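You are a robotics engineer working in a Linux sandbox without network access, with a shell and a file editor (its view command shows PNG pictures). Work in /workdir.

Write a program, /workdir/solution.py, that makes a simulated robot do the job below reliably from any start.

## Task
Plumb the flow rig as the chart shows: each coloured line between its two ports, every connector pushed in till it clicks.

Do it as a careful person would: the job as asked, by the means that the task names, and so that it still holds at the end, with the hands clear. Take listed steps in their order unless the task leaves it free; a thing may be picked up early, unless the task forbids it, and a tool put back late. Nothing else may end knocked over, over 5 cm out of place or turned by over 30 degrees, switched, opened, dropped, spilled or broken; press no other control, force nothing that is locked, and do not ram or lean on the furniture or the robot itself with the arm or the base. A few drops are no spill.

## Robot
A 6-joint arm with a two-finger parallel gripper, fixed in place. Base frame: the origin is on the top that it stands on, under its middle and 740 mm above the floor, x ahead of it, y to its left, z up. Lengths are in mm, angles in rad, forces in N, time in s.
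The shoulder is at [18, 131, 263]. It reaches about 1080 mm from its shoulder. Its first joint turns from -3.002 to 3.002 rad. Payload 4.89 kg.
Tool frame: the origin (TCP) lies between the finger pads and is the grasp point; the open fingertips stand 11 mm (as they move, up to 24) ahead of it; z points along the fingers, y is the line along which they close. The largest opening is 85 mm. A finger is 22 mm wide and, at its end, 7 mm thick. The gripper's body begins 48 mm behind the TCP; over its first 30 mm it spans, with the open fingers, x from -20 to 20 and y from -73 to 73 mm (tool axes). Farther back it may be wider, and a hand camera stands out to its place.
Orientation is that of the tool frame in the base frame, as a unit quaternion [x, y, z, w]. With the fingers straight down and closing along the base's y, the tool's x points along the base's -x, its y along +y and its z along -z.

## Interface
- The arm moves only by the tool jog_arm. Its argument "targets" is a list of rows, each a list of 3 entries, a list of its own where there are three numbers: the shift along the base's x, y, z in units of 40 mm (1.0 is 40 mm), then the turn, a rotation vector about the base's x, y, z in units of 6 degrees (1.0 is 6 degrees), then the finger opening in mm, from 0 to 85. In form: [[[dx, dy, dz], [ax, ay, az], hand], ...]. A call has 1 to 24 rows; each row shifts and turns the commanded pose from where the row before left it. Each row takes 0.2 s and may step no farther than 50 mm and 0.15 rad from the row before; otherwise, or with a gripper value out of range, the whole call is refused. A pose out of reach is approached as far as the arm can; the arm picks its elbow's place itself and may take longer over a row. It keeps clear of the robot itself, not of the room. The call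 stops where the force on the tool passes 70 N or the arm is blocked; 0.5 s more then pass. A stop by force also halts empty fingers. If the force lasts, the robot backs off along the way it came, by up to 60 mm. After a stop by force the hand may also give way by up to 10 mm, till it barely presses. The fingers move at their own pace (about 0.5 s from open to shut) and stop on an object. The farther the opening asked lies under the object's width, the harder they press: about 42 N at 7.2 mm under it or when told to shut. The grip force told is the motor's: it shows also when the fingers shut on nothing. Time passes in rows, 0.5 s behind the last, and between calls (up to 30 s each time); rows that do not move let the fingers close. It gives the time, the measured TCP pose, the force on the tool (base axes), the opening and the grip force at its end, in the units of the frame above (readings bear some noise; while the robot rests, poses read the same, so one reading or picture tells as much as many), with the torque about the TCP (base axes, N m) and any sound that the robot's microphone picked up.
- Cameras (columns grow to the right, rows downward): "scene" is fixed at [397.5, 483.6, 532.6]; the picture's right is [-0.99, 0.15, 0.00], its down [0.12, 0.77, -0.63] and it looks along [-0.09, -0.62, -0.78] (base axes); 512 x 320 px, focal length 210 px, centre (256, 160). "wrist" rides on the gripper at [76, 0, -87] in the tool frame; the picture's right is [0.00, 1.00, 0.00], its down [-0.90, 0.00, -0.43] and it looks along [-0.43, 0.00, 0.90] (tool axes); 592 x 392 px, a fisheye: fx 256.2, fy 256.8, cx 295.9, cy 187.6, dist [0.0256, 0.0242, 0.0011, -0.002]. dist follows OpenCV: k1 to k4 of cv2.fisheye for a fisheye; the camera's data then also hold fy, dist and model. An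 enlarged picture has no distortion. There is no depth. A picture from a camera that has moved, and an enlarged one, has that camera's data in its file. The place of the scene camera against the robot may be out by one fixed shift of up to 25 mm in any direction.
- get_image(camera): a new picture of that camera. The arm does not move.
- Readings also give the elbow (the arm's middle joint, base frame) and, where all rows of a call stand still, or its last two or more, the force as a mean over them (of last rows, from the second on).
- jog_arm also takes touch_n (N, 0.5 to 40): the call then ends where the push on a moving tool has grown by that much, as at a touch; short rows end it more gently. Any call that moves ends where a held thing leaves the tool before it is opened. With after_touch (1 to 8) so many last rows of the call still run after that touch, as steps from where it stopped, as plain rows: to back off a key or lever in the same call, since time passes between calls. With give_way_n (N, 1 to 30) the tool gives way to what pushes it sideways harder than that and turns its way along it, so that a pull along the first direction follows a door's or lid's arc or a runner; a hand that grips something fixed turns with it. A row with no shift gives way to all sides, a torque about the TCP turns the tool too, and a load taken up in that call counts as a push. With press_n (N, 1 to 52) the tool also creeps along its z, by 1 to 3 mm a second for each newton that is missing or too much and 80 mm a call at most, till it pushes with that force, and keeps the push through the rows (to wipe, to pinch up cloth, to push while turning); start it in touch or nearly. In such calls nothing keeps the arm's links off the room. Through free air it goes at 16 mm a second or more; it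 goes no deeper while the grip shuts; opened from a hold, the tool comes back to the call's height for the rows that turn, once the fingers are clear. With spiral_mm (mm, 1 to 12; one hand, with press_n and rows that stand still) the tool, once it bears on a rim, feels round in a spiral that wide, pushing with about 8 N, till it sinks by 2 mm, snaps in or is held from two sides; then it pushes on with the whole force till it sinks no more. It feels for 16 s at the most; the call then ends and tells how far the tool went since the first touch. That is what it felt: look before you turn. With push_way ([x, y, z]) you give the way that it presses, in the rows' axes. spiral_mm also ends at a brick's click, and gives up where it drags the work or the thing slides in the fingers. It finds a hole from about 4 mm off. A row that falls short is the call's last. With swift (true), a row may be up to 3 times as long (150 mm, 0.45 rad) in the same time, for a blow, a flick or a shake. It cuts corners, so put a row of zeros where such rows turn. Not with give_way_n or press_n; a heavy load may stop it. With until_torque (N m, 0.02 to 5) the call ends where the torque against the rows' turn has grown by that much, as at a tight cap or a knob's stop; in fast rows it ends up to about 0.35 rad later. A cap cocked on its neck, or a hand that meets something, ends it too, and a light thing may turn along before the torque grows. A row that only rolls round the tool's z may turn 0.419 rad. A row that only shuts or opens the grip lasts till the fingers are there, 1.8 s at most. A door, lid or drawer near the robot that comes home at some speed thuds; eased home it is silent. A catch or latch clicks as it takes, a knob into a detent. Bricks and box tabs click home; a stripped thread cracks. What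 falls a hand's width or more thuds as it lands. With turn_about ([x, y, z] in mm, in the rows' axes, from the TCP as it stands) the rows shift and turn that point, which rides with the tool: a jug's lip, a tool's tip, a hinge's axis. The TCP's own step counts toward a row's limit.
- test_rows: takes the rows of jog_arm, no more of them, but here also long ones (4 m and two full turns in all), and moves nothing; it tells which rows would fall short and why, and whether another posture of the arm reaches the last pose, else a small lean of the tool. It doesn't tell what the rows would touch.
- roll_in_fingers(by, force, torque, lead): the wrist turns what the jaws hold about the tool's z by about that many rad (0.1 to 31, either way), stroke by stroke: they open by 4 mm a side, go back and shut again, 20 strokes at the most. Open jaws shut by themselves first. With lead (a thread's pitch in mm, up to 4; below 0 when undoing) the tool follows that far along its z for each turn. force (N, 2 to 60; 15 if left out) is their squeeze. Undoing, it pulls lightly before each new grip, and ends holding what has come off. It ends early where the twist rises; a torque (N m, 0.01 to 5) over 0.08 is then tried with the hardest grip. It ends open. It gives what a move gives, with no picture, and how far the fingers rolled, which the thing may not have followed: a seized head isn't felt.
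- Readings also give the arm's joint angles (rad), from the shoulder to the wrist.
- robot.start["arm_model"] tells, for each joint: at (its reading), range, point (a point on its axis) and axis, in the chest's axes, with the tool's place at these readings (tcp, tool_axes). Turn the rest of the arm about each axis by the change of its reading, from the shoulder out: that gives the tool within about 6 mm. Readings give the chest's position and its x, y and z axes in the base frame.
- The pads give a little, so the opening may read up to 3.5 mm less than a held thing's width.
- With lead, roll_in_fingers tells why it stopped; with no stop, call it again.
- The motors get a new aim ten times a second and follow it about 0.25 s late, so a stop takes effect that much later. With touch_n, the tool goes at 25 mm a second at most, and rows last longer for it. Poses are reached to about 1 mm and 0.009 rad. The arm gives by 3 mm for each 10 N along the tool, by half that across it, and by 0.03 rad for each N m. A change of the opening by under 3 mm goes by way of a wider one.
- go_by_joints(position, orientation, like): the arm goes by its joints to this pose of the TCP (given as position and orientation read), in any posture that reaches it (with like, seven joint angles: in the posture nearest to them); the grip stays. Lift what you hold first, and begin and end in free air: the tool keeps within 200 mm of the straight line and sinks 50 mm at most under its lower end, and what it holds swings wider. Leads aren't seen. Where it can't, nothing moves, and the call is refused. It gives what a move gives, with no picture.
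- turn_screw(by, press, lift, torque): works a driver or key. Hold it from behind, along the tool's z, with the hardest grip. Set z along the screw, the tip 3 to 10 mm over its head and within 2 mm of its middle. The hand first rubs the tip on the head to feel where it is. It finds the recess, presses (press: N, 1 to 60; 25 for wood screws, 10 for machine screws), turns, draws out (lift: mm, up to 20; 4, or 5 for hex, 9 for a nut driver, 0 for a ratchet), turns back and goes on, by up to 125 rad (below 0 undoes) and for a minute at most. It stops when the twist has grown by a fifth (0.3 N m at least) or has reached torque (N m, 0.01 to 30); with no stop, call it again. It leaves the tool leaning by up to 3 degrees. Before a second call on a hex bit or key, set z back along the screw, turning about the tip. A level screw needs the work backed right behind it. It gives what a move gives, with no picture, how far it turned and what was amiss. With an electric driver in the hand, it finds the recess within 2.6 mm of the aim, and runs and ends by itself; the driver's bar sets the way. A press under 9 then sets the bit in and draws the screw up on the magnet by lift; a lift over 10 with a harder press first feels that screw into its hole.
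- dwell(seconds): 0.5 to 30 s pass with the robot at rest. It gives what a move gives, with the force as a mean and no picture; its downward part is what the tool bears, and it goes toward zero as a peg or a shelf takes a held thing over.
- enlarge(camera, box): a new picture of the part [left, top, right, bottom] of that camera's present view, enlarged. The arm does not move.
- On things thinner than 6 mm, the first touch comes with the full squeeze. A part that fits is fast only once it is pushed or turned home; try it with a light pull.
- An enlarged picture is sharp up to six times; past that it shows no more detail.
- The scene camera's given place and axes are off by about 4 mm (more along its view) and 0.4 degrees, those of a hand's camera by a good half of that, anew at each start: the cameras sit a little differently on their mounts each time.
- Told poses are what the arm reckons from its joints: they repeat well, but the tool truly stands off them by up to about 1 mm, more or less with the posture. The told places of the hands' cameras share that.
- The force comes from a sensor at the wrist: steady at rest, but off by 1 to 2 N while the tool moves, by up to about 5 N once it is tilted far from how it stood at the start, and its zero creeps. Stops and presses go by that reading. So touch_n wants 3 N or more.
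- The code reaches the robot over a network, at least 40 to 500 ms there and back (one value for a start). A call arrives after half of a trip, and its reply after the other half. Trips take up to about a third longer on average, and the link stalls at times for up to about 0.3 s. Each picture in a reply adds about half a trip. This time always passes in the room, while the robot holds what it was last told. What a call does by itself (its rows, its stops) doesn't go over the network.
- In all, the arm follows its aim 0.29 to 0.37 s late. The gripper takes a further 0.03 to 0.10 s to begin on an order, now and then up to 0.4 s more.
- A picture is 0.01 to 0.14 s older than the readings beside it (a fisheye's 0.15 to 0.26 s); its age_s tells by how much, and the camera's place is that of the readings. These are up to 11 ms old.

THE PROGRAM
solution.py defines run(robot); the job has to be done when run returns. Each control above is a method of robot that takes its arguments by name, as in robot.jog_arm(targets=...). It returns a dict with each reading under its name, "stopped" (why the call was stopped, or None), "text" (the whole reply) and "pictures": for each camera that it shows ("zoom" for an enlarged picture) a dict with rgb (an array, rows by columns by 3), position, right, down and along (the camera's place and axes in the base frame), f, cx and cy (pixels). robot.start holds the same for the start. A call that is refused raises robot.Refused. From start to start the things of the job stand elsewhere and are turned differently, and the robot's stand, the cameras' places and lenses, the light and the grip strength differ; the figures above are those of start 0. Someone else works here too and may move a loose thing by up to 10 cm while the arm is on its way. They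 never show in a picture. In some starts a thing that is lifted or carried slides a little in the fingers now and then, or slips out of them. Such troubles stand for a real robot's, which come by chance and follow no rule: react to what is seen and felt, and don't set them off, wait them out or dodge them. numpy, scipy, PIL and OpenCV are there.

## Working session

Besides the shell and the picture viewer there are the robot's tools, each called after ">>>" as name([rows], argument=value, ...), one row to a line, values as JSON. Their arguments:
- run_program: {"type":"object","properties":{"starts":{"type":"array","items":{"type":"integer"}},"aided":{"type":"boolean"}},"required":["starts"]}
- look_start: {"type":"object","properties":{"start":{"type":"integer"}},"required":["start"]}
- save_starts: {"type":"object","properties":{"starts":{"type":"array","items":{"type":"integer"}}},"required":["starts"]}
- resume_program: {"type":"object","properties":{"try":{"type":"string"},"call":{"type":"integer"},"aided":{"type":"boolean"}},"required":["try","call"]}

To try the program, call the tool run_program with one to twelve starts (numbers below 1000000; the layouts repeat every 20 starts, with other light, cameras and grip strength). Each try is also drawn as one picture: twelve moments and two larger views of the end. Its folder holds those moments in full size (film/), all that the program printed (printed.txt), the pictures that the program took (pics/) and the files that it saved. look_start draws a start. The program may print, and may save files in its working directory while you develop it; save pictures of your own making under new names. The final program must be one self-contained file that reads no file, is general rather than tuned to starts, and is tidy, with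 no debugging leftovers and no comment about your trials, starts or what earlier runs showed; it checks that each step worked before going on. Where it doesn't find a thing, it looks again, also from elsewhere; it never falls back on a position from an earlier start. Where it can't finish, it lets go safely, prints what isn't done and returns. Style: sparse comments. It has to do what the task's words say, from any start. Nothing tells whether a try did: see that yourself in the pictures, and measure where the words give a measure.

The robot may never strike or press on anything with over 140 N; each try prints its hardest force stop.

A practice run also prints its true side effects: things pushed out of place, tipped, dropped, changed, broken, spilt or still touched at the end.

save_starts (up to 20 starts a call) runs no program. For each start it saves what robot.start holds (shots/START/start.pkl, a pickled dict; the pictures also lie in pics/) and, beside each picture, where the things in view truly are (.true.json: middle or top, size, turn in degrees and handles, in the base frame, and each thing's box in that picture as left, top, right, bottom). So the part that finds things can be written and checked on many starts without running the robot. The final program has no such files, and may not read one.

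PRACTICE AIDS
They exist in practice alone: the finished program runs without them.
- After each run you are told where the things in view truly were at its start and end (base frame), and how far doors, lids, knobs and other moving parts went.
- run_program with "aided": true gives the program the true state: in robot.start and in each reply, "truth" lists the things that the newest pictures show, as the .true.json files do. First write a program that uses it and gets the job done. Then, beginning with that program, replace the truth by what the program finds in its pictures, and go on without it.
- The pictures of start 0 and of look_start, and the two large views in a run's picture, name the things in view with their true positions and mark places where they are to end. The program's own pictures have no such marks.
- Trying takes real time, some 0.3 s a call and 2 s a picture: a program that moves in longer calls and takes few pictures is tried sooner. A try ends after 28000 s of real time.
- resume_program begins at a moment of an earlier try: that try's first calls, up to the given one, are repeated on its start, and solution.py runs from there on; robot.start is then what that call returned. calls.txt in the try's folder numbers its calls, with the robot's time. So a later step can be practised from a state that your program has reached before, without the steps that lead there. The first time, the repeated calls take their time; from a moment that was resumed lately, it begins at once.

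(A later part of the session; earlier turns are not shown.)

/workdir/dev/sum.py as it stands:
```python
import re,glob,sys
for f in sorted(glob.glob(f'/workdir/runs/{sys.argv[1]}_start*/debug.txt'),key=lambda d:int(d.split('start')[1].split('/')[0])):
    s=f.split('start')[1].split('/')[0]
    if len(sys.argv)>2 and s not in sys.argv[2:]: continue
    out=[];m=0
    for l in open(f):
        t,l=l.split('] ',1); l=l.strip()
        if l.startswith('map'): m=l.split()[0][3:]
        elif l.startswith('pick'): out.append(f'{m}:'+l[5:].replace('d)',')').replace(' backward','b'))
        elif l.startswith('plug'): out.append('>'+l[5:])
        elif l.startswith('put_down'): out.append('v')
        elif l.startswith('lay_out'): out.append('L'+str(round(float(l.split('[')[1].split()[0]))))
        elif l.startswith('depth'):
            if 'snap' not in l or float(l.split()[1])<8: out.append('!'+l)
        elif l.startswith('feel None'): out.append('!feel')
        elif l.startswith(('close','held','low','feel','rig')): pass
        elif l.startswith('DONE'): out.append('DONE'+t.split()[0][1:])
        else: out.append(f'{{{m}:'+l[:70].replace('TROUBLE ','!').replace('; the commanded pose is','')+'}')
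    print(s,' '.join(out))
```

>>> run_program(starts=[3,5,12,13,14,15,16,17,18,19,22,26])

```text
start 3: the program ran to its end; ended at 679 s after 394 calls; force stops 0; side effects: none; picture: runs/021_start3/film.png
truly, at the start (base frame, mm): blue line middle [816.0, 50.0, 3.0]; blue luer connector middle [865.0, -39.0, 6.0], turned -164.0 degrees; blue luer connector middle [823.0, -52.0, 6.0], turned -164.0 degrees; red line middle [463.0, 10.0, 3.0]; red luer connector middle [514.0, -79.0, 6.0], turned -162.0 degrees; red luer connector middle [472.0, -92.0, 6.0], turned -162.0 degrees; yellow line middle [964.0, 65.0, 3.0]; yellow luer connector middle [964.0, -38.0, 6.0], turned 168.0 degrees; yellow luer connector middle [921.0, -29.0, 6.0], turned 168.0 degrees; green line middle [658.0, 38.0, 3.0]; green luer connector middle [707.0, -53.0, 6.0], turned -164.0 degrees; green luer connector middle [664.0, -65.0, 6.0], turned -164.0 degrees
truly, at the end (base frame, mm): blue line middle [898.0, -37.0, 24.0]; blue luer connector middle [970.0, -128.0, 45.0], turned -179.0 degrees; blue luer connector middle [825.0, -128.0, 45.0], turned -180.0 degrees; red line middle [848.0, -36.0, 24.0]; red luer connector middle [920.0, -128.0, 45.0], turned -180.0 degrees; red luer connector middle [775.0, -128.0, 45.0], turned -180.0 degrees; yellow line middle [677.0, -33.0, 23.0]; yellow luer connector middle [725.0, -128.0, 45.0], turned -180.0 degrees; yellow luer connector middle [630.0, -128.0, 45.0], turned -180.0 degrees; green line middle [527.0, -32.0, 25.0]; green luer connector middle [580.0, -128.0, 45.0], turned -180.0 degrees; green luer connector middle [475.0, -128.0, 45.0], turned 180.0 degrees; plumbing chart middle [766.0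, -378.0, 193.0], turned 177.0 degrees
All lines are plugged as the chart shows.

start 5: the program ran to its end; ended at 1736 s after 1793 calls; force stops 1, the hardest at 70 N; side effects: none; picture: runs/021_start5/film.png
truly, at the start (base frame, mm): blue line middle [160.0, 555.0, 3.0]; blue luer connector middle [252.0, 509.0, 6.0], turned -129.0 degrees; blue luer connector middle [224.0, 475.0, 6.0], turned -129.0 degrees; red line middle [-42.0, 503.0, 3.0]; red luer connector middle [52.0, 461.0, 6.0], turned -127.0 degrees; red luer connector middle [26.0, 425.0, 6.0], turned -126.0 degrees; yellow line middle [273.0, 645.0, 3.0]; yellow luer connector middle [375.0, 628.0, 6.0], turned -112.0 degrees; yellow luer connector middle [358.0, 587.0, 6.0], turned -112.0 degrees; green line middle [77.0, 445.0, 3.0]; green luer connector middle [178.0, 425.0, 6.0], turned -113.0 degrees; green luer connector middle [161.0, 385.0, 6.0], turned -113.0 degrees
truly, at the end (base frame, mm): blue line middle [-368.0, 50.0, 4.0]; blue luer connector middle [-301.0, 129.0, 8.0], turned 144.0 degrees; blue luer connector middle [-296.0, 105.0, 6.0], turned 115.0 degrees; red line middle [282.0, 555.0, 24.0]; red luer connector middle [388.0, 560.0, 45.0], turned -135.0 degrees; red luer connector middle [285.0, 457.0, 45.0], turned -135.0 degrees; yellow line middle [146.0, 453.0, 23.0]; yellow luer connector middle [250.0, 422.0, 45.0], turned -135.0 degrees; yellow luer connector middle [183.0, 355.0, 45.0], turned -135.0 degrees; green line middle [43.0, 350.0, 23.0]; green luer connector middle [147.0, 319.0, 45.0], turned -135.0 degrees; green luer connector middle [73.0, 245.0, 45.0], turned -135.0 degrees; plumbing chart middle [404.0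, 220.0, 193.0], turned -133.0 degrees
Looking again: no loose end can be taken
Looking again: no loose end can be taken
Looking again: no loose end can be taken
Looking again: no loose end can be taken
Looking again: no loose end can be taken
Looking again: no loose end can be taken
Looking again: no loose end can be taken
Looking again: no loose end can be taken
Looking again: no loose end can be taken
Looking again: no loose end can be taken
Looking again: no loose end can be taken
Looking again: no loose end can be taken
Looking again: no loose end can be taken
Looking again: no loose end can be taken
Looking again: no loose end can be taken
Looking again: no loose end can be taken
Looking again: no loose end can be taken
Looking again: no loose end can be taken
Looking again: no loose end can be taken
Looking again: no loose end can be taken
Looking again: no loose end can be taken
Looking again: no loose end can be taken
The rig is not plumbed: still to plug: blue in port 6, blue in port 8

start 12: the program ran to its end; ended at 639 s after 410 calls; force stops 0; side effects: none; picture: runs/021_start12/film.png
truly, at the start (base frame, mm): blue line middle [878.0, 11.0, 8.0]; red line middle [549.0, 97.0, 3.0]; red luer connector middle [579.0, -1.0, 6.0], turned -175.0 degrees; red luer connector middle [536.0, -5.0, 6.0], turned -175.0 degrees; yellow line middle [918.0, 106.0, 3.0]; green line middle [661.0, 0.0, 3.0]; plumbing chart middle [723.0, -382.0, 193.0], turned -180.0 degrees
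truly, at the end (base frame, mm): blue line middle [882.0, -73.0, 34.0]; blue luer connector middle [970.0, -128.0, 44.0], turned 1.0 degrees; blue luer connector middle [825.0, -128.0, 45.0], turned 0.0 degrees; red line middle [848.0, -36.0, 24.0]; red luer connector middle [920.0, -128.0, 45.0], turned -180.0 degrees; red luer connector middle [775.0, -128.0, 45.0], turned 180.0 degrees; yellow line middle [679.0, -33.0, 23.0]; yellow luer connector middle [725.0, -129.0, 45.0], turned -180.0 degrees; yellow luer connector middle [630.0, -128.0, 45.0], turned 180.0 degrees; green line middle [527.0, -32.0, 25.0]; green luer connector middle [580.0, -128.0, 45.0], turned 180.0 degrees; green luer connector middle [475.0, -128.0, 45.0], turned 180.0 degrees; plumbing chart middle [723.0, -382.0, 193.0], turned -180.0 degrees
All lines are plugged as the chart shows.

start 13: the program ran to its end; ended at 569 s after 399 calls; force stops 0; side effects: none; picture: runs/021_start13/film.png
truly, at the start (base frame, mm): blue line middle [847.0, 69.0, 3.0]; blue luer connector middle [861.0, -33.0, 6.0], turned 176.0 degrees; blue luer connector middle [818.0, -29.0, 6.0], turned 176.0 degrees; red line middle [462.0, 13.0, 3.0]; red luer connector middle [516.0, -75.0, 6.0], turned -161.0 degrees; red luer connector middle [474.0, -90.0, 6.0], turned -161.0 degrees; yellow line middle [900.0, 1.0, 3.0]; yellow luer connector middle [900.0, -100.0, 6.0], turned 173.0 degrees; yellow luer connector middle [857.0, -94.0, 6.0], turned 173.0 degrees; green line middle [722.0, 3.0, 3.0]; green luer connector middle [695.0, -97.0, 6.0], turned 152.0 degrees; green luer connector middle [656.0, -76.0, 6.0], turned 152.0 degrees; plumbing chart middle [817.0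, -384.0, 193.0], turned 179.0 degrees
truly, at the end (base frame, mm): blue line middle [898.0, -37.0, 24.0]; blue luer connector middle [970.0, -129.0, 45.0], turned -180.0 degrees; blue luer connector middle [825.0, -129.0, 45.0], turned 180.0 degrees; red line middle [849.0, -36.0, 24.0]; red luer connector middle [920.0, -129.0, 45.0], turned -180.0 degrees; red luer connector middle [775.0, -129.0, 45.0], turned 180.0 degrees; yellow line middle [685.0, -33.0, 24.0]; yellow luer connector middle [725.0, -129.0, 45.0], turned -180.0 degrees; yellow luer connector middle [630.0, -129.0, 45.0], turned 180.0 degrees; green line middle [527.0, -33.0, 25.0]; green luer connector middle [580.0, -129.0, 45.0], turned -180.0 degrees; green luer connector middle [475.0, -129.0, 45.0], turned 180.0 degrees; plumbing chart middle [817.0, -384.0, 193.0], turned 179.0 degrees
All lines are plugged as the chart shows.

start 14: the program ran to its end; ended at 612 s after 403 calls; force stops 0; side effects: none; picture: runs/021_start14/film.png
truly, at the start (base frame, mm): blue line middle [181.0, 549.0, 3.0]; blue luer connector middle [269.0, 498.0, 6.0], turned -132.0 degrees; blue luer connector middle [240.0, 465.0, 6.0], turned -132.0 degrees; red line middle [63.0, 436.0, 3.0]; red luer connector middle [144.0, 373.0, 6.0], turned -140.0 degrees; red luer connector middle [110.0, 344.0, 6.0], turned -140.0 degrees; yellow line middle [305.0, 693.0, 3.0]; yellow luer connector middle [359.0, 605.0, 6.0], turned -161.0 degrees; yellow luer connector middle [317.0, 591.0, 6.0], turned -161.0 degrees; green line middle [112.0, 495.0, 3.0]; green luer connector middle [197.0, 436.0, 6.0], turned -138.0 degrees; green luer connector middle [164.0, 406.0,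 6.0], turned -138.0 degrees; plumbing chart middle [512.0, 300.0, 193.0], turned -137.0 degrees
truly, at the end (base frame, mm): blue line middle [308.0, 609.0, 22.0]; blue luer connector middle [423.0, 595.0, 45.0], turned -135.0 degrees; blue luer connector middle [321.0, 493.0, 45.0], turned -135.0 degrees; red line middle [273.0, 576.0, 24.0]; red luer connector middle [388.0, 560.0, 45.0], turned -135.0 degrees; red luer connector middle [285.0, 457.0, 45.0], turned -135.0 degrees; yellow line middle [150.0, 457.0, 23.0]; yellow luer connector middle [250.0, 422.0, 45.0], turned -135.0 degrees; yellow luer connector middle [183.0, 355.0, 45.0], turned -135.0 degrees; green line middle [42.0, 350.0, 25.0]; green luer connector middle [73.0, 245.0, 45.0], turned -135.0 degrees; plumbing chart middle [512.0, 300.0, 193.0], turned -137.0 degrees
All lines are plugged as the chart shows.

start 15: the program ran to its end; ended at 644 s after 402 calls; force stops 0; side effects: none; picture: runs/021_start15/film.png
truly, at the start (base frame, mm): blue line middle [179.0, 575.0, 6.0]; blue luer connector middle [245.0, 500.0, 6.0], turned -145.0 degrees; blue luer connector middle [209.0, 475.0, 6.0], turned -145.0 degrees; red line middle [65.0, 399.0, 3.0]; red luer connector middle [106.0, 305.0, 6.0], turned -169.0 degrees; red luer connector middle [63.0, 296.0, 6.0], turned -169.0 degrees; yellow line middle [152.0, 669.0, 3.0]; yellow luer connector middle [238.0, 612.0, 6.0], turned -136.0 degrees; yellow luer connector middle [207.0, 581.0, 6.0], turned -136.0 degrees; green line middle [61.0, 567.0, 3.0]; green luer connector middle [161.0, 542.0, 6.0], turned -116.0 degrees; green luer connector middle [141.0, 503.0, 6.0], turned -116.0 degrees
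truly, at the end (base frame, mm): blue line middle [311.0, 612.0, 24.0]; blue luer connector middle [423.0, 595.0, 45.0], turned -135.0 degrees; blue luer connector middle [321.0, 493.0, 45.0], turned -135.0 degrees; red line middle [273.0, 576.0, 25.0]; red luer connector middle [388.0, 560.0, 45.0], turned -135.0 degrees; red luer connector middle [285.0, 457.0, 45.0], turned -135.0 degrees; yellow line middle [150.0, 457.0, 23.0]; yellow luer connector middle [250.0, 422.0, 45.0], turned -135.0 degrees; yellow luer connector middle [183.0, 355.0, 45.0], turned -135.0 degrees; green line middle [42.0, 349.0, 24.0]; green luer connector middle [73.0, 245.0, 45.0], turned -135.0 degrees; plumbing chart middle [432.0, 243.0, 193.0], turned -133.0 degrees
All lines are plugged as the chart shows.

start 16: the program ran to its end; ended at 716 s after 392 calls; force stops 0; side effects: none; picture: runs/021_start16/film.png
truly, at the start (base frame, mm): blue line middle [751.0, 73.0, 3.0]; blue luer connector middle [754.0, -30.0, 6.0], turned -166.0 degrees; red line middle [551.0, 34.0, 3.0]; red luer connector middle [597.0, -58.0, 6.0], turned -166.0 degrees; red luer connector middle [554.0, -68.0, 6.0], turned -166.0 degrees; yellow line middle [833.0, 29.0, 3.0]; green line middle [689.0, 52.0, 3.0]; green luer connector middle [712.0, -49.0, 6.0], turned -180.0 degrees; green luer connector middle [668.0, -49.0, 6.0], turned -180.0 degrees
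truly, at the end (base frame, mm): blue line middle [898.0, -37.0, 24.0]; blue luer connector middle [970.0, -129.0, 45.0], turned -179.0 degrees; blue luer connector middle [825.0, -129.0, 45.0], turned -180.0 degrees; red line middle [848.0, -37.0, 24.0]; red luer connector middle [920.0, -129.0, 45.0], turned -180.0 degrees; red luer connector middle [775.0, -129.0, 45.0], turned -180.0 degrees; yellow line middle [678.0, -33.0, 23.0]; yellow luer connector middle [725.0, -129.0, 45.0], turned -179.0 degrees; yellow luer connector middle [630.0, -129.0, 45.0], turned -180.0 degrees; green line middle [527.0, -33.0, 25.0]; green luer connector middle [580.0, -129.0, 45.0], turned 180.0 degrees; green luer connector middle [475.0, -129.0, 45.0], turned -180.0 degrees; plumbing chart middle [744.0, -411.0, 193.0], turned 176.0 degrees
All lines are plugged as the chart shows.

start 17: the program ran to its end; ended at 804 s after 515 calls; force stops 0; side effects: none; picture: runs/021_start17/film.png
truly, at the start (base frame, mm): blue line middle [131.0, 519.0, 4.0]; blue luer connector middle [233.0, 510.0, 6.0], turned -108.0 degrees; blue luer connector middle [220.0, 468.0, 6.0], turned -108.0 degrees; red line middle [-59.0, 387.0, 3.0]; red luer connector middle [41.0, 366.0, 6.0], turned -114.0 degrees; red luer connector middle [24.0, 326.0, 6.0], turned -114.0 degrees; yellow line middle [260.0, 634.0, 3.0]; yellow luer connector middle [349.0, 582.0, 6.0], turned -133.0 degrees; yellow luer connector middle [319.0, 550.0, 6.0], turned -133.0 degrees; green line middle [124.0, 516.0, 6.0]; green luer connector middle [154.0, 423.0, 7.0], turned 26.0 degrees; green luer connector middle [124.0, 417.0, 6.0], turned -5.0 degrees
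truly, at the end (base frame, mm): blue line middle [301.0, 600.0, 23.0]; blue luer connector middle [423.0, 595.0, 45.0], turned -135.0 degrees; blue luer connector middle [321.0, 493.0, 45.0], turned -135.0 degrees; red line middle [273.0, 575.0, 24.0]; red luer connector middle [388.0, 560.0, 45.0], turned -135.0 degrees; red luer connector middle [285.0, 457.0, 45.0], turned -135.0 degrees; yellow line middle [160.0, 442.0, 24.0]; yellow luer connector middle [250.0, 422.0, 45.0], turned -135.0 degrees; yellow luer connector middle [183.0, 355.0, 45.0], turned -135.0 degrees; green line middle [66.0, 359.0, 35.0]; green luer connector middle [73.0, 245.0, 45.0], turned 44.0 degrees; plumbing chart middle [490.0, 268.0, 193.0], turned -137.0 degrees
Looking again: there is no room for the fingers
Looking again: stopped in row 5: the held thing left the tool; the commanded pose is now the measured one
All lines are plugged as the chart shows.

start 18: the program ran to its end; ended at 623 s after 398 calls; force stops 0; side effects: none; picture: runs/021_start18/film.png
truly, at the start (base frame, mm): blue line middle [761.0, 10.0, 4.0]; blue luer connector middle [775.0, -92.0, 6.0], turned 172.0 degrees; blue luer connector middle [731.0, -86.0, 6.0], turned 172.0 degrees; red line middle [641.0, 103.0, 3.0]; yellow line middle [848.0, 1.0, 3.0]; yellow luer connector middle [877.0, -98.0, 6.0], turned -176.0 degrees; yellow luer connector middle [833.0, -101.0, 6.0], turned -176.0 degrees; green line middle [727.0, 112.0, 3.0]; plumbing chart middle [738.0, -394.0, 193.0], turned 178.0 degrees
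truly, at the end (base frame, mm): blue line middle [896.0, -38.0, 22.0]; blue luer connector middle [970.0, -128.0, 45.0], turned -180.0 degrees; blue luer connector middle [825.0, -128.0, 45.0], turned 179.0 degrees; red line middle [849.0, -36.0, 26.0]; red luer connector middle [775.0, -128.0, 45.0], turned 0.0 degrees; red luer connector middle [920.0, -128.0, 45.0], turned 0.0 degrees; yellow line middle [677.0, -33.0, 23.0]; yellow luer connector middle [725.0, -128.0, 45.0], turned -180.0 degrees; yellow luer connector middle [630.0, -128.0, 45.0], turned 180.0 degrees; green line middle [527.0, -33.0, 24.0]; green luer connector middle [580.0, -128.0, 45.0], turned -180.0 degrees; green luer connector middle [475.0, -128.0, 45.0], turned 180.0 degrees; plumbing chart middle [738.0, -394.0, 193.0], turned 178.0 degrees
All lines are plugged as the chart shows.

start 19: the program ran to its end; ended at 588 s after 392 calls; force stops 0; side effects: none; picture: runs/021_start19/film.png
truly, at the start (base frame, mm): blue line middle [177.0, 582.0, 3.0]; blue luer connector middle [246.0, 507.0, 6.0], turned -150.0 degrees; blue luer connector middle [208.0, 485.0, 6.0], turned -150.0 degrees; red line middle [-67.0, 400.0, 3.0]; red luer connector middle [34.0, 381.0, 6.0], turned -113.0 degrees; red luer connector middle [17.0, 341.0, 6.0], turned -113.0 degrees; yellow line middle [275.0, 727.0, 3.0]; yellow luer connector middle [313.0, 631.0, 6.0], turned -171.0 degrees; yellow luer connector middle [269.0, 624.0, 6.0], turned -171.0 degrees; green line middle [67.0, 489.0, 3.0]; green luer connector middle [135.0, 411.0, 6.0], turned -151.0 degrees; green luer connector middle [96.0, 390.0, 6.0], turned -151.0 degrees
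truly, at the end (base frame, mm): blue line middle [307.0, 608.0, 24.0]; blue luer connector middle [423.0, 595.0, 45.0], turned -134.0 degrees; blue luer connector middle [321.0, 493.0, 45.0], turned -135.0 degrees; red line middle [283.0, 559.0, 25.0]; red luer connector middle [388.0, 560.0, 45.0], turned -135.0 degrees; red luer connector middle [285.0, 457.0, 45.0], turned -135.0 degrees; yellow line middle [150.0, 457.0, 23.0]; yellow luer connector middle [250.0, 422.0, 45.0], turned -135.0 degrees; yellow luer connector middle [183.0, 355.0, 45.0], turned -135.0 degrees; green line middle [42.0, 349.0, 25.0]; green luer connector middle [147.0, 319.0, 45.0], turned -135.0 degrees; green luer connector middle [73.0, 245.0, 45.0], turned -135.0 degrees; plumbing chart middle [444.0, 226.0, 193.0], turned -135.0 degrees
All lines are plugged as the chart shows.

start 22: the program ran to its end; ended at 659 s after 390 calls; force stops 0; side effects: none; picture: runs/021_start22/film.png
truly, at the start (base frame, mm): blue line middle [209.0, 607.0, 3.0]; blue luer connector middle [296.0, 554.0, 6.0], turned -134.0 degrees; blue luer connector middle [265.0, 522.0, 6.0], turned -134.0 degrees; red line middle [43.0, 468.0, 3.0]; red luer connector middle [87.0, 375.0, 6.0], turned -166.0 degrees; red luer connector middle [45.0, 365.0, 6.0], turned -166.0 degrees; yellow line middle [192.0, 691.0, 3.0]; yellow luer connector middle [292.0, 665.0, 6.0], turned -117.0 degrees; yellow luer connector middle [272.0, 626.0, 6.0], turned -117.0 degrees; green line middle [128.0, 577.0, 3.0]; green luer connector middle [168.0, 482.0, 6.0], turned -170.0 degrees; green luer connector middle [124.0, 474.0, 6.0], turned -170.0 degrees
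truly, at the end (base frame, mm): blue line middle [307.0, 609.0, 24.0]; blue luer connector middle [423.0, 595.0, 45.0], turned -135.0 degrees; blue luer connector middle [321.0, 493.0, 45.0], turned -135.0 degrees; red line middle [273.0, 575.0, 24.0]; red luer connector middle [388.0, 560.0, 45.0], turned -135.0 degrees; red luer connector middle [285.0, 457.0, 45.0], turned -135.0 degrees; yellow line middle [150.0, 457.0, 23.0]; yellow luer connector middle [250.0, 422.0, 45.0], turned -135.0 degrees; yellow luer connector middle [183.0, 355.0, 45.0], turned -135.0 degrees; green line middle [42.0, 350.0, 25.0]; green luer connector middle [147.0, 319.0, 45.0], turned -135.0 degrees; green luer connector middle [73.0, 245.0, 45.0], turned -135.0 degrees; plumbing chart middle [427.0, 261.0, 193.0], turned -137.0 degrees
All lines are plugged as the chart shows.

start 26: the program ran to its end; ended at 872 s after 459 calls; force stops 0; side effects: none; picture: runs/021_start26/film.png
truly, at the start (base frame, mm): blue line middle [767.0, 28.0, 3.0]; blue luer connector middle [791.0, -71.0, 6.0], turned -179.0 degrees; blue luer connector middle [747.0, -72.0, 6.0], turned -179.0 degrees; red line middle [563.0, 103.0, 4.0]; red luer connector middle [566.0, 1.0, 6.0], turned 6.0 degrees; red luer connector middle [531.0, 14.0, 7.0], turned -29.0 degrees; yellow line middle [842.0, 32.0, 3.0]; yellow luer connector middle [859.0, -69.0, 6.0], turned -158.0 degrees; green line middle [639.0, 54.0, 3.0]; green luer connector middle [671.0, -42.0, 6.0], turned -172.0 degrees; green luer connector middle [631.0, -49.0, 6.0], turned -176.0 degrees
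truly, at the end (base frame, mm): blue line middle [898.0, -37.0, 25.0]; blue luer connector middle [970.0, -128.0, 45.0], turned -179.0 degrees; blue luer connector middle [825.0, -128.0, 45.0], turned 180.0 degrees; red line middle [846.0, -40.0, 29.0]; red luer connector middle [920.0, -128.0, 45.0], turned 0.0 degrees; red luer connector middle [775.0, -128.0, 45.0], turned -175.0 degrees; yellow line middle [674.0, -33.0, 25.0]; yellow luer connector middle [725.0, -128.0, 45.0], turned -180.0 degrees; yellow luer connector middle [630.0, -128.0, 45.0], turned -180.0 degrees; green line middle [527.0, -32.0, 25.0]; green luer connector middle [580.0, -128.0, 45.0], turned 180.0 degrees; green luer connector middle [475.0, -128.0, 45.0], turned 180.0 degrees; plumbing chart middle [666.0, -387.0, 193.0], turned 179.0 degrees
Looking again: stopped in row 5: the held thing left the tool; the commanded pose is now the measured one
All lines are plugged as the chart shows.
```

```bash
cd /workdir && ls runs | tail -20 && python3 dev/sum.py 021 && ls runs/021_start5 | head -80
```

```text
019_start8
019_start9
020_start11
020_start13
020_start16
020_start19
020_start3
020_start4
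021_start12
021_start13
021_start14
021_start15
021_start16
021_start17
021_start18
021_start19
021_start22
021_start26
021_start3
021_start5
3 1:R(-2,50,-72) v 2:R(32,70,-74) v 3:G(190,77,-74) >0 4:G(158,113,-30) >1 5:Y(491,101,-102) L160 >3 6:Y(126,103,-135) >2 7:B(391,100,-74) >7 8:B(351,81,-138) >5 9:R(-45,105,-91) L315 >6 10:R(332,107,-133) >4 DONE675s
5 1:G(201,65,-69) L15 >1 2:G(-11,86,-125) >0 3:R(162,116,-121) v 4:Y(443,53,-67) L225 >2 {5:draw_out yellow 90 True} {6:draw_out yellow 89 True} 7:Y(222,246,-7) >3 8:B(313,73,-84) v {9:draw_out red 111 True} 10:R(342,174,-73) L355 >6 {11:draw_out red 90 True} {12:draw_out red 90 True} 13:R(402,226,-178) >4 {14:draw_out blue 90 True} {15:draw_out blue 88 True} {16:draw_out blue 89 True} {17:draw_out blue 87 True} {18:draw_out blue 90 True} {19:draw_out blue 87 True} {20:draw_out blue 86 True} {21:draw_out blue 86 True} {22:draw_out blue 89 True} {23:draw_out blue 32 True} {24:draw_out blue 13 False} {24:draw_out blue 23 True} {25:draw_out blue 3 False} {25:draw_out blue 7 False} {26:draw_out blue 84 True} {28:draw_out blue 88 True} {30:draw_out blue 23 True} {32:draw_out blue 3 False} {32:draw_out blue 10 True} {34:!no loose end can be taken} {36:!no loose end can be taken} {38:!no loose end can be taken} {40:!no loose end can be taken} {42:!no loose end can be taken} {44:!no loose end can be taken} {46:!no loose end can be taken} {48:!no loose end can be taken} {50:!no loose end can be taken} {52:!no loose end can be taken} {54:!no loose end can be taken} {56:!no loose end can be taken} {58:!no loose end can be taken} {60:!no loose end can be taken} {62:!no loose end can be taken} {64:!no loose end can be taken} {66:!no loose end can be taken} {68:!no loose end can be taken} {70:!no loose end can be taken} {72:!no loose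 end can be taken} {74:!no loose end can be taken} {76:!no loose end can be taken}
12 1:R(61,136,-85) v 2:R(97,137,-37) v 3:G(139,49,-105) >0 4:G(138,76,-47) >1 5:Y(457,142,-92) L160 >3 6:Y(99,151,-158) >2 7:B(358,68,-111) >7 8:B(402,132,166) >5 9:R(-45,104,-91) L305 >6 10:R(330,109,-136) >4 DONE636s
13 1:R(-2,51,-71) v 2:R(26,81,-70) v 3:G(181,65,-118) >0 4:G(92,74,-53) >1 5:Y(425,43,-97) L160 >3 6:Y(156,97,-127) >2 7:B(385,110,-96) >7 8:B(345,107,-149) >5 9:R(-45,105,-90) L315 >6 10:R(318,98,-130) >4 DONE566s
14 1:R(96,56,-95) v 2:R(49,116,-52) v 3:G(178,62,-92) >0 4:G(148,103,-35) >1 5:Y(457,64,-116) L160 >3 6:Y(118,76,-128) >2 7:B(317,52,-88) L405 >7 8:B(391,95,-128) >5 9:R(-45,105,-91) L315 >6 10:R(342,120,-139) >4 DONE609s
15 1:R(29,54,-124) v 2:R(20,78,-73) v 3:G(230,145,-71) L90 >0 4:G(89,72,-67) >1 5:Y(375,154,-91) L160 >3 6:Y(158,75,-118) >2 7:B(302,70,-98) L405 >7 8:B(395,93,-121) >5 9:R(-45,104,-91) L314 >6 10:R(340,113,-135) >4 DONE641s
16 1:R(80,74,-76) v 2:R(64,116,-50) v 3:G(194,93,-90) >0 4:G(166,120,-26) >1 5:Y(402,75,-78) L160 >3 6:Y(131,53,-112) >2 7:B(323,121,-77) >7 8:B(339,120,-156) >5 9:R(-43,106,-91) L315 >6 10:R(304,84,-129) >4 DONE712s
17 1:R(20,104,-69) v 2:R(59,119,-50) v 3:G(156,98,-140) >0 4:G(151,25,-62) {4:!there is no room for the fingers} {5:draw_out green 36 True} 6:G(137,59,-48) >1 7:B(199,141,-11) v 8:B(217,73,-94) v 9:B(277,103,-65) v {9:!stopped in row 5: the held thing left the tool; the commanded } 10:Y(432,58,-88) L179 >3 {11:draw_out yellow 90 True} 12:Y(217,229,172) >2 13:B(291,110,-56) L404 >7 14:B(385,79,-98) >5 15:R(-47,106,-92) L305 >6 16:R(297,124,-147) >4 DONE801s
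18 1:G(219,156,-96) L90 >0 2:G(120,147,-29) >1 {3:no shift} 3:R(145,143,-89) v {4:no shift} {4:no shift} 4:Y(401,43,-86) L140 >3 5:Y(126,92,-132) >2 6:B(298,50,-98) L405 >7 7:B(392,86,-127) >5 {8:draw_out red 91 True} 9:R(286,111,-110) L305 >6 10:R(315,116,-143) >4 DONE620s
19 1:R(28,119,-68) v 2:R(65,134,-42) v 3:G(119,98,-106) >0 4:G(154,86,-40) >1 5:Y(443,115,-126) L160 >3 6:Y(135,101,-130) >2 7:B(307,75,-105) >7 8:B(337,115,-153) >5 9:R(-45,104,-91) L315 >6 10:R(303,184,-170) >4 DONE585s
22 1:R(67,118,-122) v 2:R(59,112,-52) v 3:G(200,138,-125) >0 4:G(159,126,-25) >1 5:Y(454,154,-72) L161 >3 6:Y(152,98,-129) >2 7:B(378,73,-89) >7 8:B(340,71,-138) >5 9:R(-44,104,-90) L316 >6 10:R(341,111,-135) >4 DONE656s
26 1:R(58,155,-118) v 2:R(17,159,-29) v 3:G(157,87,-86) >0 4:G(177,105,-29) >1 5:Y(425,88,-68) L160 >3 {5:!stopped in row 5: the held thing left the tool; the commanded } 6:Y(153,80,-102) >2 {7:draw_out yellow 91 True} {8:draw_out yellow 91 True} {9:draw_out yellow 90 True} 10:Y(221,180,-17) >3 11:B(317,70,-89) >7 12:B(353,109,-148) >5 13:R(-44,105,-86) L315 >6 14:R(350,118,-140) >4 DONE868s
calls.txt
debug.txt
film
film.png
map01.png
map02.png
map03.png
map04.png
map05.png
map06.png
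map07.png
map08.png
map09.png
map10.png
map11.png
map12.png
map13.png
map14.png
map15.png
map16.png
map17.png
map18.png
map19.png
map20.png
map21.png
map22.png
map23.png
map24.png
map25.png
map26.png
map27.png
map28.png
map29.png
map30.png
map31.png
map32.png
map33.png
map34.png
map35.png
map36.png
map37.png
map38.png
map39.png
map40.png
map41.png
map42.png
map43.png
map44.png
map45.png
map46.png
map47.png
map48.png
map49.png
map50.png
map51.png
map52.png
map53.png
map54.png
map55.png
map56.png
map57.png
map58.png
map59.png
map60.png
map61.png
map62.png
map63.png
map64.png
map65.png
map66.png
map67.png
map68.png
map69.png
map70.png
map71.png
map72.png
map73.png
map74.png
map75.png
map76.png
```

```bash
cd /workdir && wc -l src/*.py && cat src/e_job.py
```

```text
  374 src/a_geo.py
  201 src/b_see.py
   79 src/c_rig.py
  305 src/d_hand.py
  241 src/e_job.py
 1200 total


LANE = 55.0
SLACK_SPAN = 270.0  # ends farther apart than this drag each other about


def map_bench(arm, rig, wide=False):
    """A map of the bench in front of the rig, from nearly straight above."""
    left, right = rig.ports[0][0], rig.ports[-1][0]
    places = np.linspace(left + 10, right - 45, 4)
    axes, views = hand_axes(-EY, -0.2), []
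    for x in places[::1 if arm.at[0] < places.mean() else -1]:
        inward = np.sign(places.mean() - x)
        spots = [np.array([x + inward * step, 95 + step * (inward > 0), 250]) for step in range(0, 150, 20)]
        spot = next((s for s in spots if arm.reaches(s, axes)), None)
        if spot is not None:
            travel(arm, spot, axes, grip=85, exact=False)
            views += wide_look(arm) if wide else [arm.tile([166, 0, 426, 260])]
    margin = 350 if wide else 190
    return BenchMap(views, (left - margin, -60 if wide else 0), (right + margin, 380))


def loose_connectors(rig, bench):
    loose = []
    for colour in HUES:
        ghosts = [view.eye + (rig.seated(k).middle - view.eye) * (view.eye[2] - BODY_R) / (view.eye[2] - rig.ports[k][2])
                  for k in rig.ports_of(colour) if k in rig.plugged for view in bench.views]
        found = [c for c in bench.connectors(colour) if all(np.linalg.norm(c.middle - g) > 14 for g in ghosts)
                 and (c.middle[1] > 4 or not rig.ports[0][0] - 90 < c.middle[0] < rig.ports[-1][0] + 90)]
        for coarse in found[:len(rig.open_ports(colour))]:
            view = min(bench.views, key=lambda v: np.linalg.norm(v.eye - coarse.at) - 1e3 * v.shows(v.project(coarse.at)))
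            fine = coarse.refined([view], [3, 3, 0.01, 0.001, 0.001, 0.15], 0)
            loose.append(fine if fine.score > 0.6 else coarse)
    return loose


def in_the_way(rig, loose, colour):
    """The ends of each other line that lies in or across a line's zone."""
    low, high = rig.zone(colour)
    lines = [[c for c in loose if c.colour == other] for other in HUES if other != colour]
    return [ends for ends in lines if any(c.middle[0] > low + 20 for c in ends) and any(c.middle[0] < high - 20 for c in ends)]


def lines_to_do(rig, loose):
    """A line that is begun comes first, then those whose zone is free, from the left."""
    return sorted((c for c in HUES if rig.open_ports(c)),
                  key=lambda c: (len(rig.open_ports(c)), bool(in_the_way(rig, loose, c)), rig.zone(c)))


def within_line_reach(rig, colour, point):
    return all(np.linalg.norm(point - rig.ports[k]) < 300 for k in rig.ports_of(colour) if k in rig.plugged)


def room_for(rig, bench, spot, leaving):
    """Whether a connector could lie there and be taken again."""
    others = bench.covered(bench.others[spot.colour], spot.middle, spot.nose, (-24, 22), (0, 21))
    bodies = bench.covered(bench.bodies, spot.middle, spot.nose, (-30, 28), (0, 28))
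    own = bench.covered(bench.bodies, leaving.middle, leaving.nose, (-20, 14), (0, 8)) * spot.matches(leaving, 18)
    legs = all(abs(spot.middle[0] - rig.ports[k][0]) > 30 or spot.middle[1] > 140 for k in rig.plugged)
    return (others + bodies - own < 10 and legs and 40 < spot.middle[1] < BENCH_DEPTH - 70
            and within_line_reach(rig, spot.colour, spot.at))


def shift(arm, rig, bench, connector, backward, places):
    """Lays a connector down, pointing at the rig, in the first of the places that has room."""
    for x, y in places:
        for way in (-EY, unit([0.6, -1, 0])):
            spot = Connector(connector.colour, np.array([x, y, BODY_R]) + way * BODY_LEN / 2, axes_along(way))
            pose = grip_pose(spot, backward)
            if (room_for(rig, bench, spot, connector) and hand_fits(arm, rig, *pose)
                    and hand_fits(arm, rig, *grip_pose(spot))):
                pick(arm, rig, connector, backward)
                put_down(arm, *pose)
                return True
    return False


def draw_out(arm, rig, bench, colour, tube):
    """Pulls a line by its tube, traced from a connector that cannot be taken, till that lies in the open."""
    plans = []
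    for i in range(4, min(len(tube) - 3, 50), 2):
        back = unit(tube[i + 2] - tube[i - 2])
        raised = any(np.linalg.norm(tube[i] - rig.ports[k]) < 120 for k in rig.ports_of(colour) if k in rig.plugged)
        if raised or tube[i][1] > BENCH_DEPTH or rig.missed_at(tube[i]) or not fingers_fit(bench, colour, tube[i], back, TUBE_R):
            continue
        trail = 4 * i + BOOT_LEN + BODY_LEN
        for bend in (0, 0.5, -0.5, 1.0, -1.0, 1.5, -1.5):
            for length in (45, 70, 100, 140):
                end = tube[i] + turn(EZ * bend) @ back * length
                way = unit(tube[i] - trail * back - end)
                spot = Connector(colour, end + way * trail + EZ * (BODY_R - TUBE_R), axes_along(way))
                if 45 < end[1] < BENCH_DEPTH - 20 and within_line_reach(rig, colour, end):
                    roomy = room_for(rig, bench, spot, spot) and not rig.missed_at(spot.middle)
                    plans.append((trail + 0.5 * length + 25 * abs(bend) + 300 * (not roomy), i, back, end, way))
    for _, i, back, end, way in sorted(plans, key=lambda p: p[0]):
        for sign, tilt in ((1, 0.0), (1, HOLD_TILT), (-1, 0.0), (-1, HOLD_TILT)):
            axes, goal_axes = hand_axes(-sign * back, tilt), hand_axes(sign * way, tilt)
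            at, goal = (p * [1, 1, 0] - a @ [11 * np.sign(tilt), 0, 23.5] for p, a in ((tube[i], axes), (end, goal_axes)))
            if hand_fits(arm, rig, at, axes) and hand_fits(arm, rig, goal, goal_axes):
                rig.missed.append(tube[i])
                travel(arm, at + EZ * 45, axes, grip=OPENING)
                lower_to(arm, at, axes)
                arm.set_grip(0)
                if 0.5 < arm.gap < 2 * TUBE_R + 1.5:
                    rig.missed.pop()
                    arm.move(at + EZ * 8, (goal + EZ * 8, goal_axes), goal + EZ * 3, pace=10)
                let_go(arm)
                return True
    return False


def can_take(arm, rig, bench, connector, backward=False):
    return (not rig.missed_at(connector.middle) and grip_style(arm, rig, connector, backward)
            and fingers_fit(bench, connector.colour, connector.middle, connector.nose, BODY_R))


def make_takeable(arm, rig, bench, connector):
    """Turns a connector round with a backward grip, or draws it out by its tube."""
    x, y = connector.middle[:2]
    places = sorted(((x + dx, y + dy) for dx in range(-150, 151, 15) for dy in range(-150, 151, 15)),
                    key=lambda p: np.hypot(p[0] - x, p[1] - y))
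    if can_take(arm, rig, bench, connector, True) and shift(arm, rig, bench, connector, True, places):
        return True
    tail = connector.at - connector.nose * (BODY_LEN + BOOT_LEN)
    return draw_out(arm, rig, bench, connector.colour, bench.follow(connector.colour, tail, -connector.nose))


def clear_zone(arm, rig, bench, loose, colour):
    """Shifts an end of another line out of a line's zone.

    A line in the first zone is parked beside the rig. Elsewhere one free end is enough to lift a line out by.
    """
    side = -1 if 0 in rig.ports_of(colour) else 1
    edge = rig.zone(colour)[side > 0]
    for ends in in_the_way(rig, loose, colour):
        if side > 0 and any(c.middle[0] > edge for c in ends):
            continue
        lanes = [(c, edge + side * (10 + LANE * n)) for n, c in enumerate(sorted(ends, key=lambda c: side * c.middle[0]))]
        for connector, lane in reversed(lanes):
            places = [(lane + side * step, y) for step in (0, 12, 24, -10) for y in (105, 85, 125, 145, 65)]
            if (side * (lane - connector.middle[0]) > 20 and can_take(arm, rig, bench, connector)
                    and shift(arm, rig, bench, connector, False, places)):
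                return True
    return False


def stays_put(arm, rig, bench, loose, tail, k, side):
    """Whether one end of a line can be left lying while the other goes to port k."""
    span = side * (tail.middle[0] - rig.ports[k][0])
    others = [c.middle for c in loose if c.colour != tail.colour] + [rig.ports[j] for j in rig.plugged]
    return (50 < span < SLACK_SPAN and not any(0 < side * (p[0] - rig.ports[k][0]) < span for p in others)
            and can_take(arm, rig, bench, tail))


def begin_line(arm, rig, bench, loose, colour):
    """Plugs a line's first end so that the other is left in the open, laying the line out anew if need be."""
    ends = [c for c in loose if c.colour == colour]
    room = cv2.distanceTransform((bench.others[colour] < 0.5).astype(np.uint8), cv2.DIST_L2, 5)
    plans = []
    for head in (c for c in ends if can_take(arm, rig, bench, c)):
        for k, side in zip(rig.ports_of(colour), (1, -1)):
            tails = [c for c in ends if c is not head and side * (c.middle[0] - head.middle[0]) > 0]
            if tails and stays_put(arm, rig, bench, loose, tails[0], k, side):
                plug(arm, rig, pick(arm, rig, head), k)
                return True
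            for span in range(70, 150, 10):
                x = rig.ports[k][0] + side * span
                clear = bench.sample(room, np.array([(x, y) for y in (75, 100, 125)])).min()
                plans.append((0.1 * abs(span - 95) - min(clear, 45) - 10 * len(tails), head, k, x))
    for _, head, k, x in sorted(plans, key=lambda p: p[0]):
        path = laying_path(arm, x, rig.ports[k][0])
        if path:
            held = pick(arm, rig, head)
            lay_out(arm, path)
            plug(arm, rig, held, k)
            return True
    return False


def advance(arm, rig, bench, loose, colour):
    """Does the next thing that brings a line on, if there is one."""
    ends, ports = [c for c in loose if c.colour == colour], rig.open_ports(colour)
    if len(ports) == 2:
        if clear_zone(arm, rig, bench, loose, colour) or begin_line(arm, rig, bench, loose, colour):
            return True
    elif not ends:
        port = next(rig.ports[k] for k in rig.ports_of(colour) if k in rig.plugged)
        return draw_out(arm, rig, bench, colour, bench.follow(colour, port + 45 * EY, EY)[::-1])
    elif can_take(arm, rig, bench, ends[0]):
        plug(arm, rig, pick(arm, rig, ends[0]), ports[0])
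        return True
    return any(make_takeable(arm, rig, bench, c) for c in ends)


def work(arm, rig):
    for wide in (False, True):
        bench = map_bench(arm, rig, wide)
        loose = loose_connectors(rig, bench)
        if any(advance(arm, rig, bench, loose, c) for c in lines_to_do(rig, loose)[:None if wide else 1]):
            return
    rig.missed.clear()
    raise Trouble("no loose end can be taken")


def back_off(arm):
    """Sets down what is held, in front of the rig, and lifts the hand clear."""
    if arm.grip == 0 and arm.gap > 1 and arm.at[2] > 40:
        arm.nudge(EY * max(0, 90 - arm.at[1]), rows=8)
        arm.nudge(EZ * (27 - arm.at[2]), rows=24, touch_n=6)
    arm.set_grip(OPENING + 3)
    arm.nudge(EZ * max(0, TRAVEL_HEIGHT - arm.at[2]), rows=6)


def plumb(arm, rig):
    for _ in range(50):
        try:
            done = len(rig.plugged) == len(rig.ports)
            if done or "pop" in arm.heard:
                arm.heard = ""
                if all([check_plug(arm, rig, k) for k in sorted(rig.plugged)]) and done:
                    return
            else:
                work(arm, rig)
        except (Trouble, arm.robot.Refused) as trouble:
            print("Looking again:", trouble)
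            back_off(arm)
    left = ", ".join(f"{colour} in port {k + 1}" for k, colour in enumerate(rig.colours) if k not in rig.plugged)
    raise Trouble(f"still to plug: {left}" if left else "not every connector was seen to sit flush")


def run(robot):
    arm = Arm(robot)
    try:
        find_lines(arm)
        calibrate_camera(arm)
        ports = find_ports(arm)
        plumb(arm, Rig(ports, read_chart(arm, ports)))
        travel(arm, np.array([ports[-1][0] / 2, 150, 250]), hand_axes(-EY), exact=False)
        print("All lines are plugged as the chart shows.")
    except (Trouble, robot.Refused) as trouble:
        print("The rig is not plumbed:", trouble)
```

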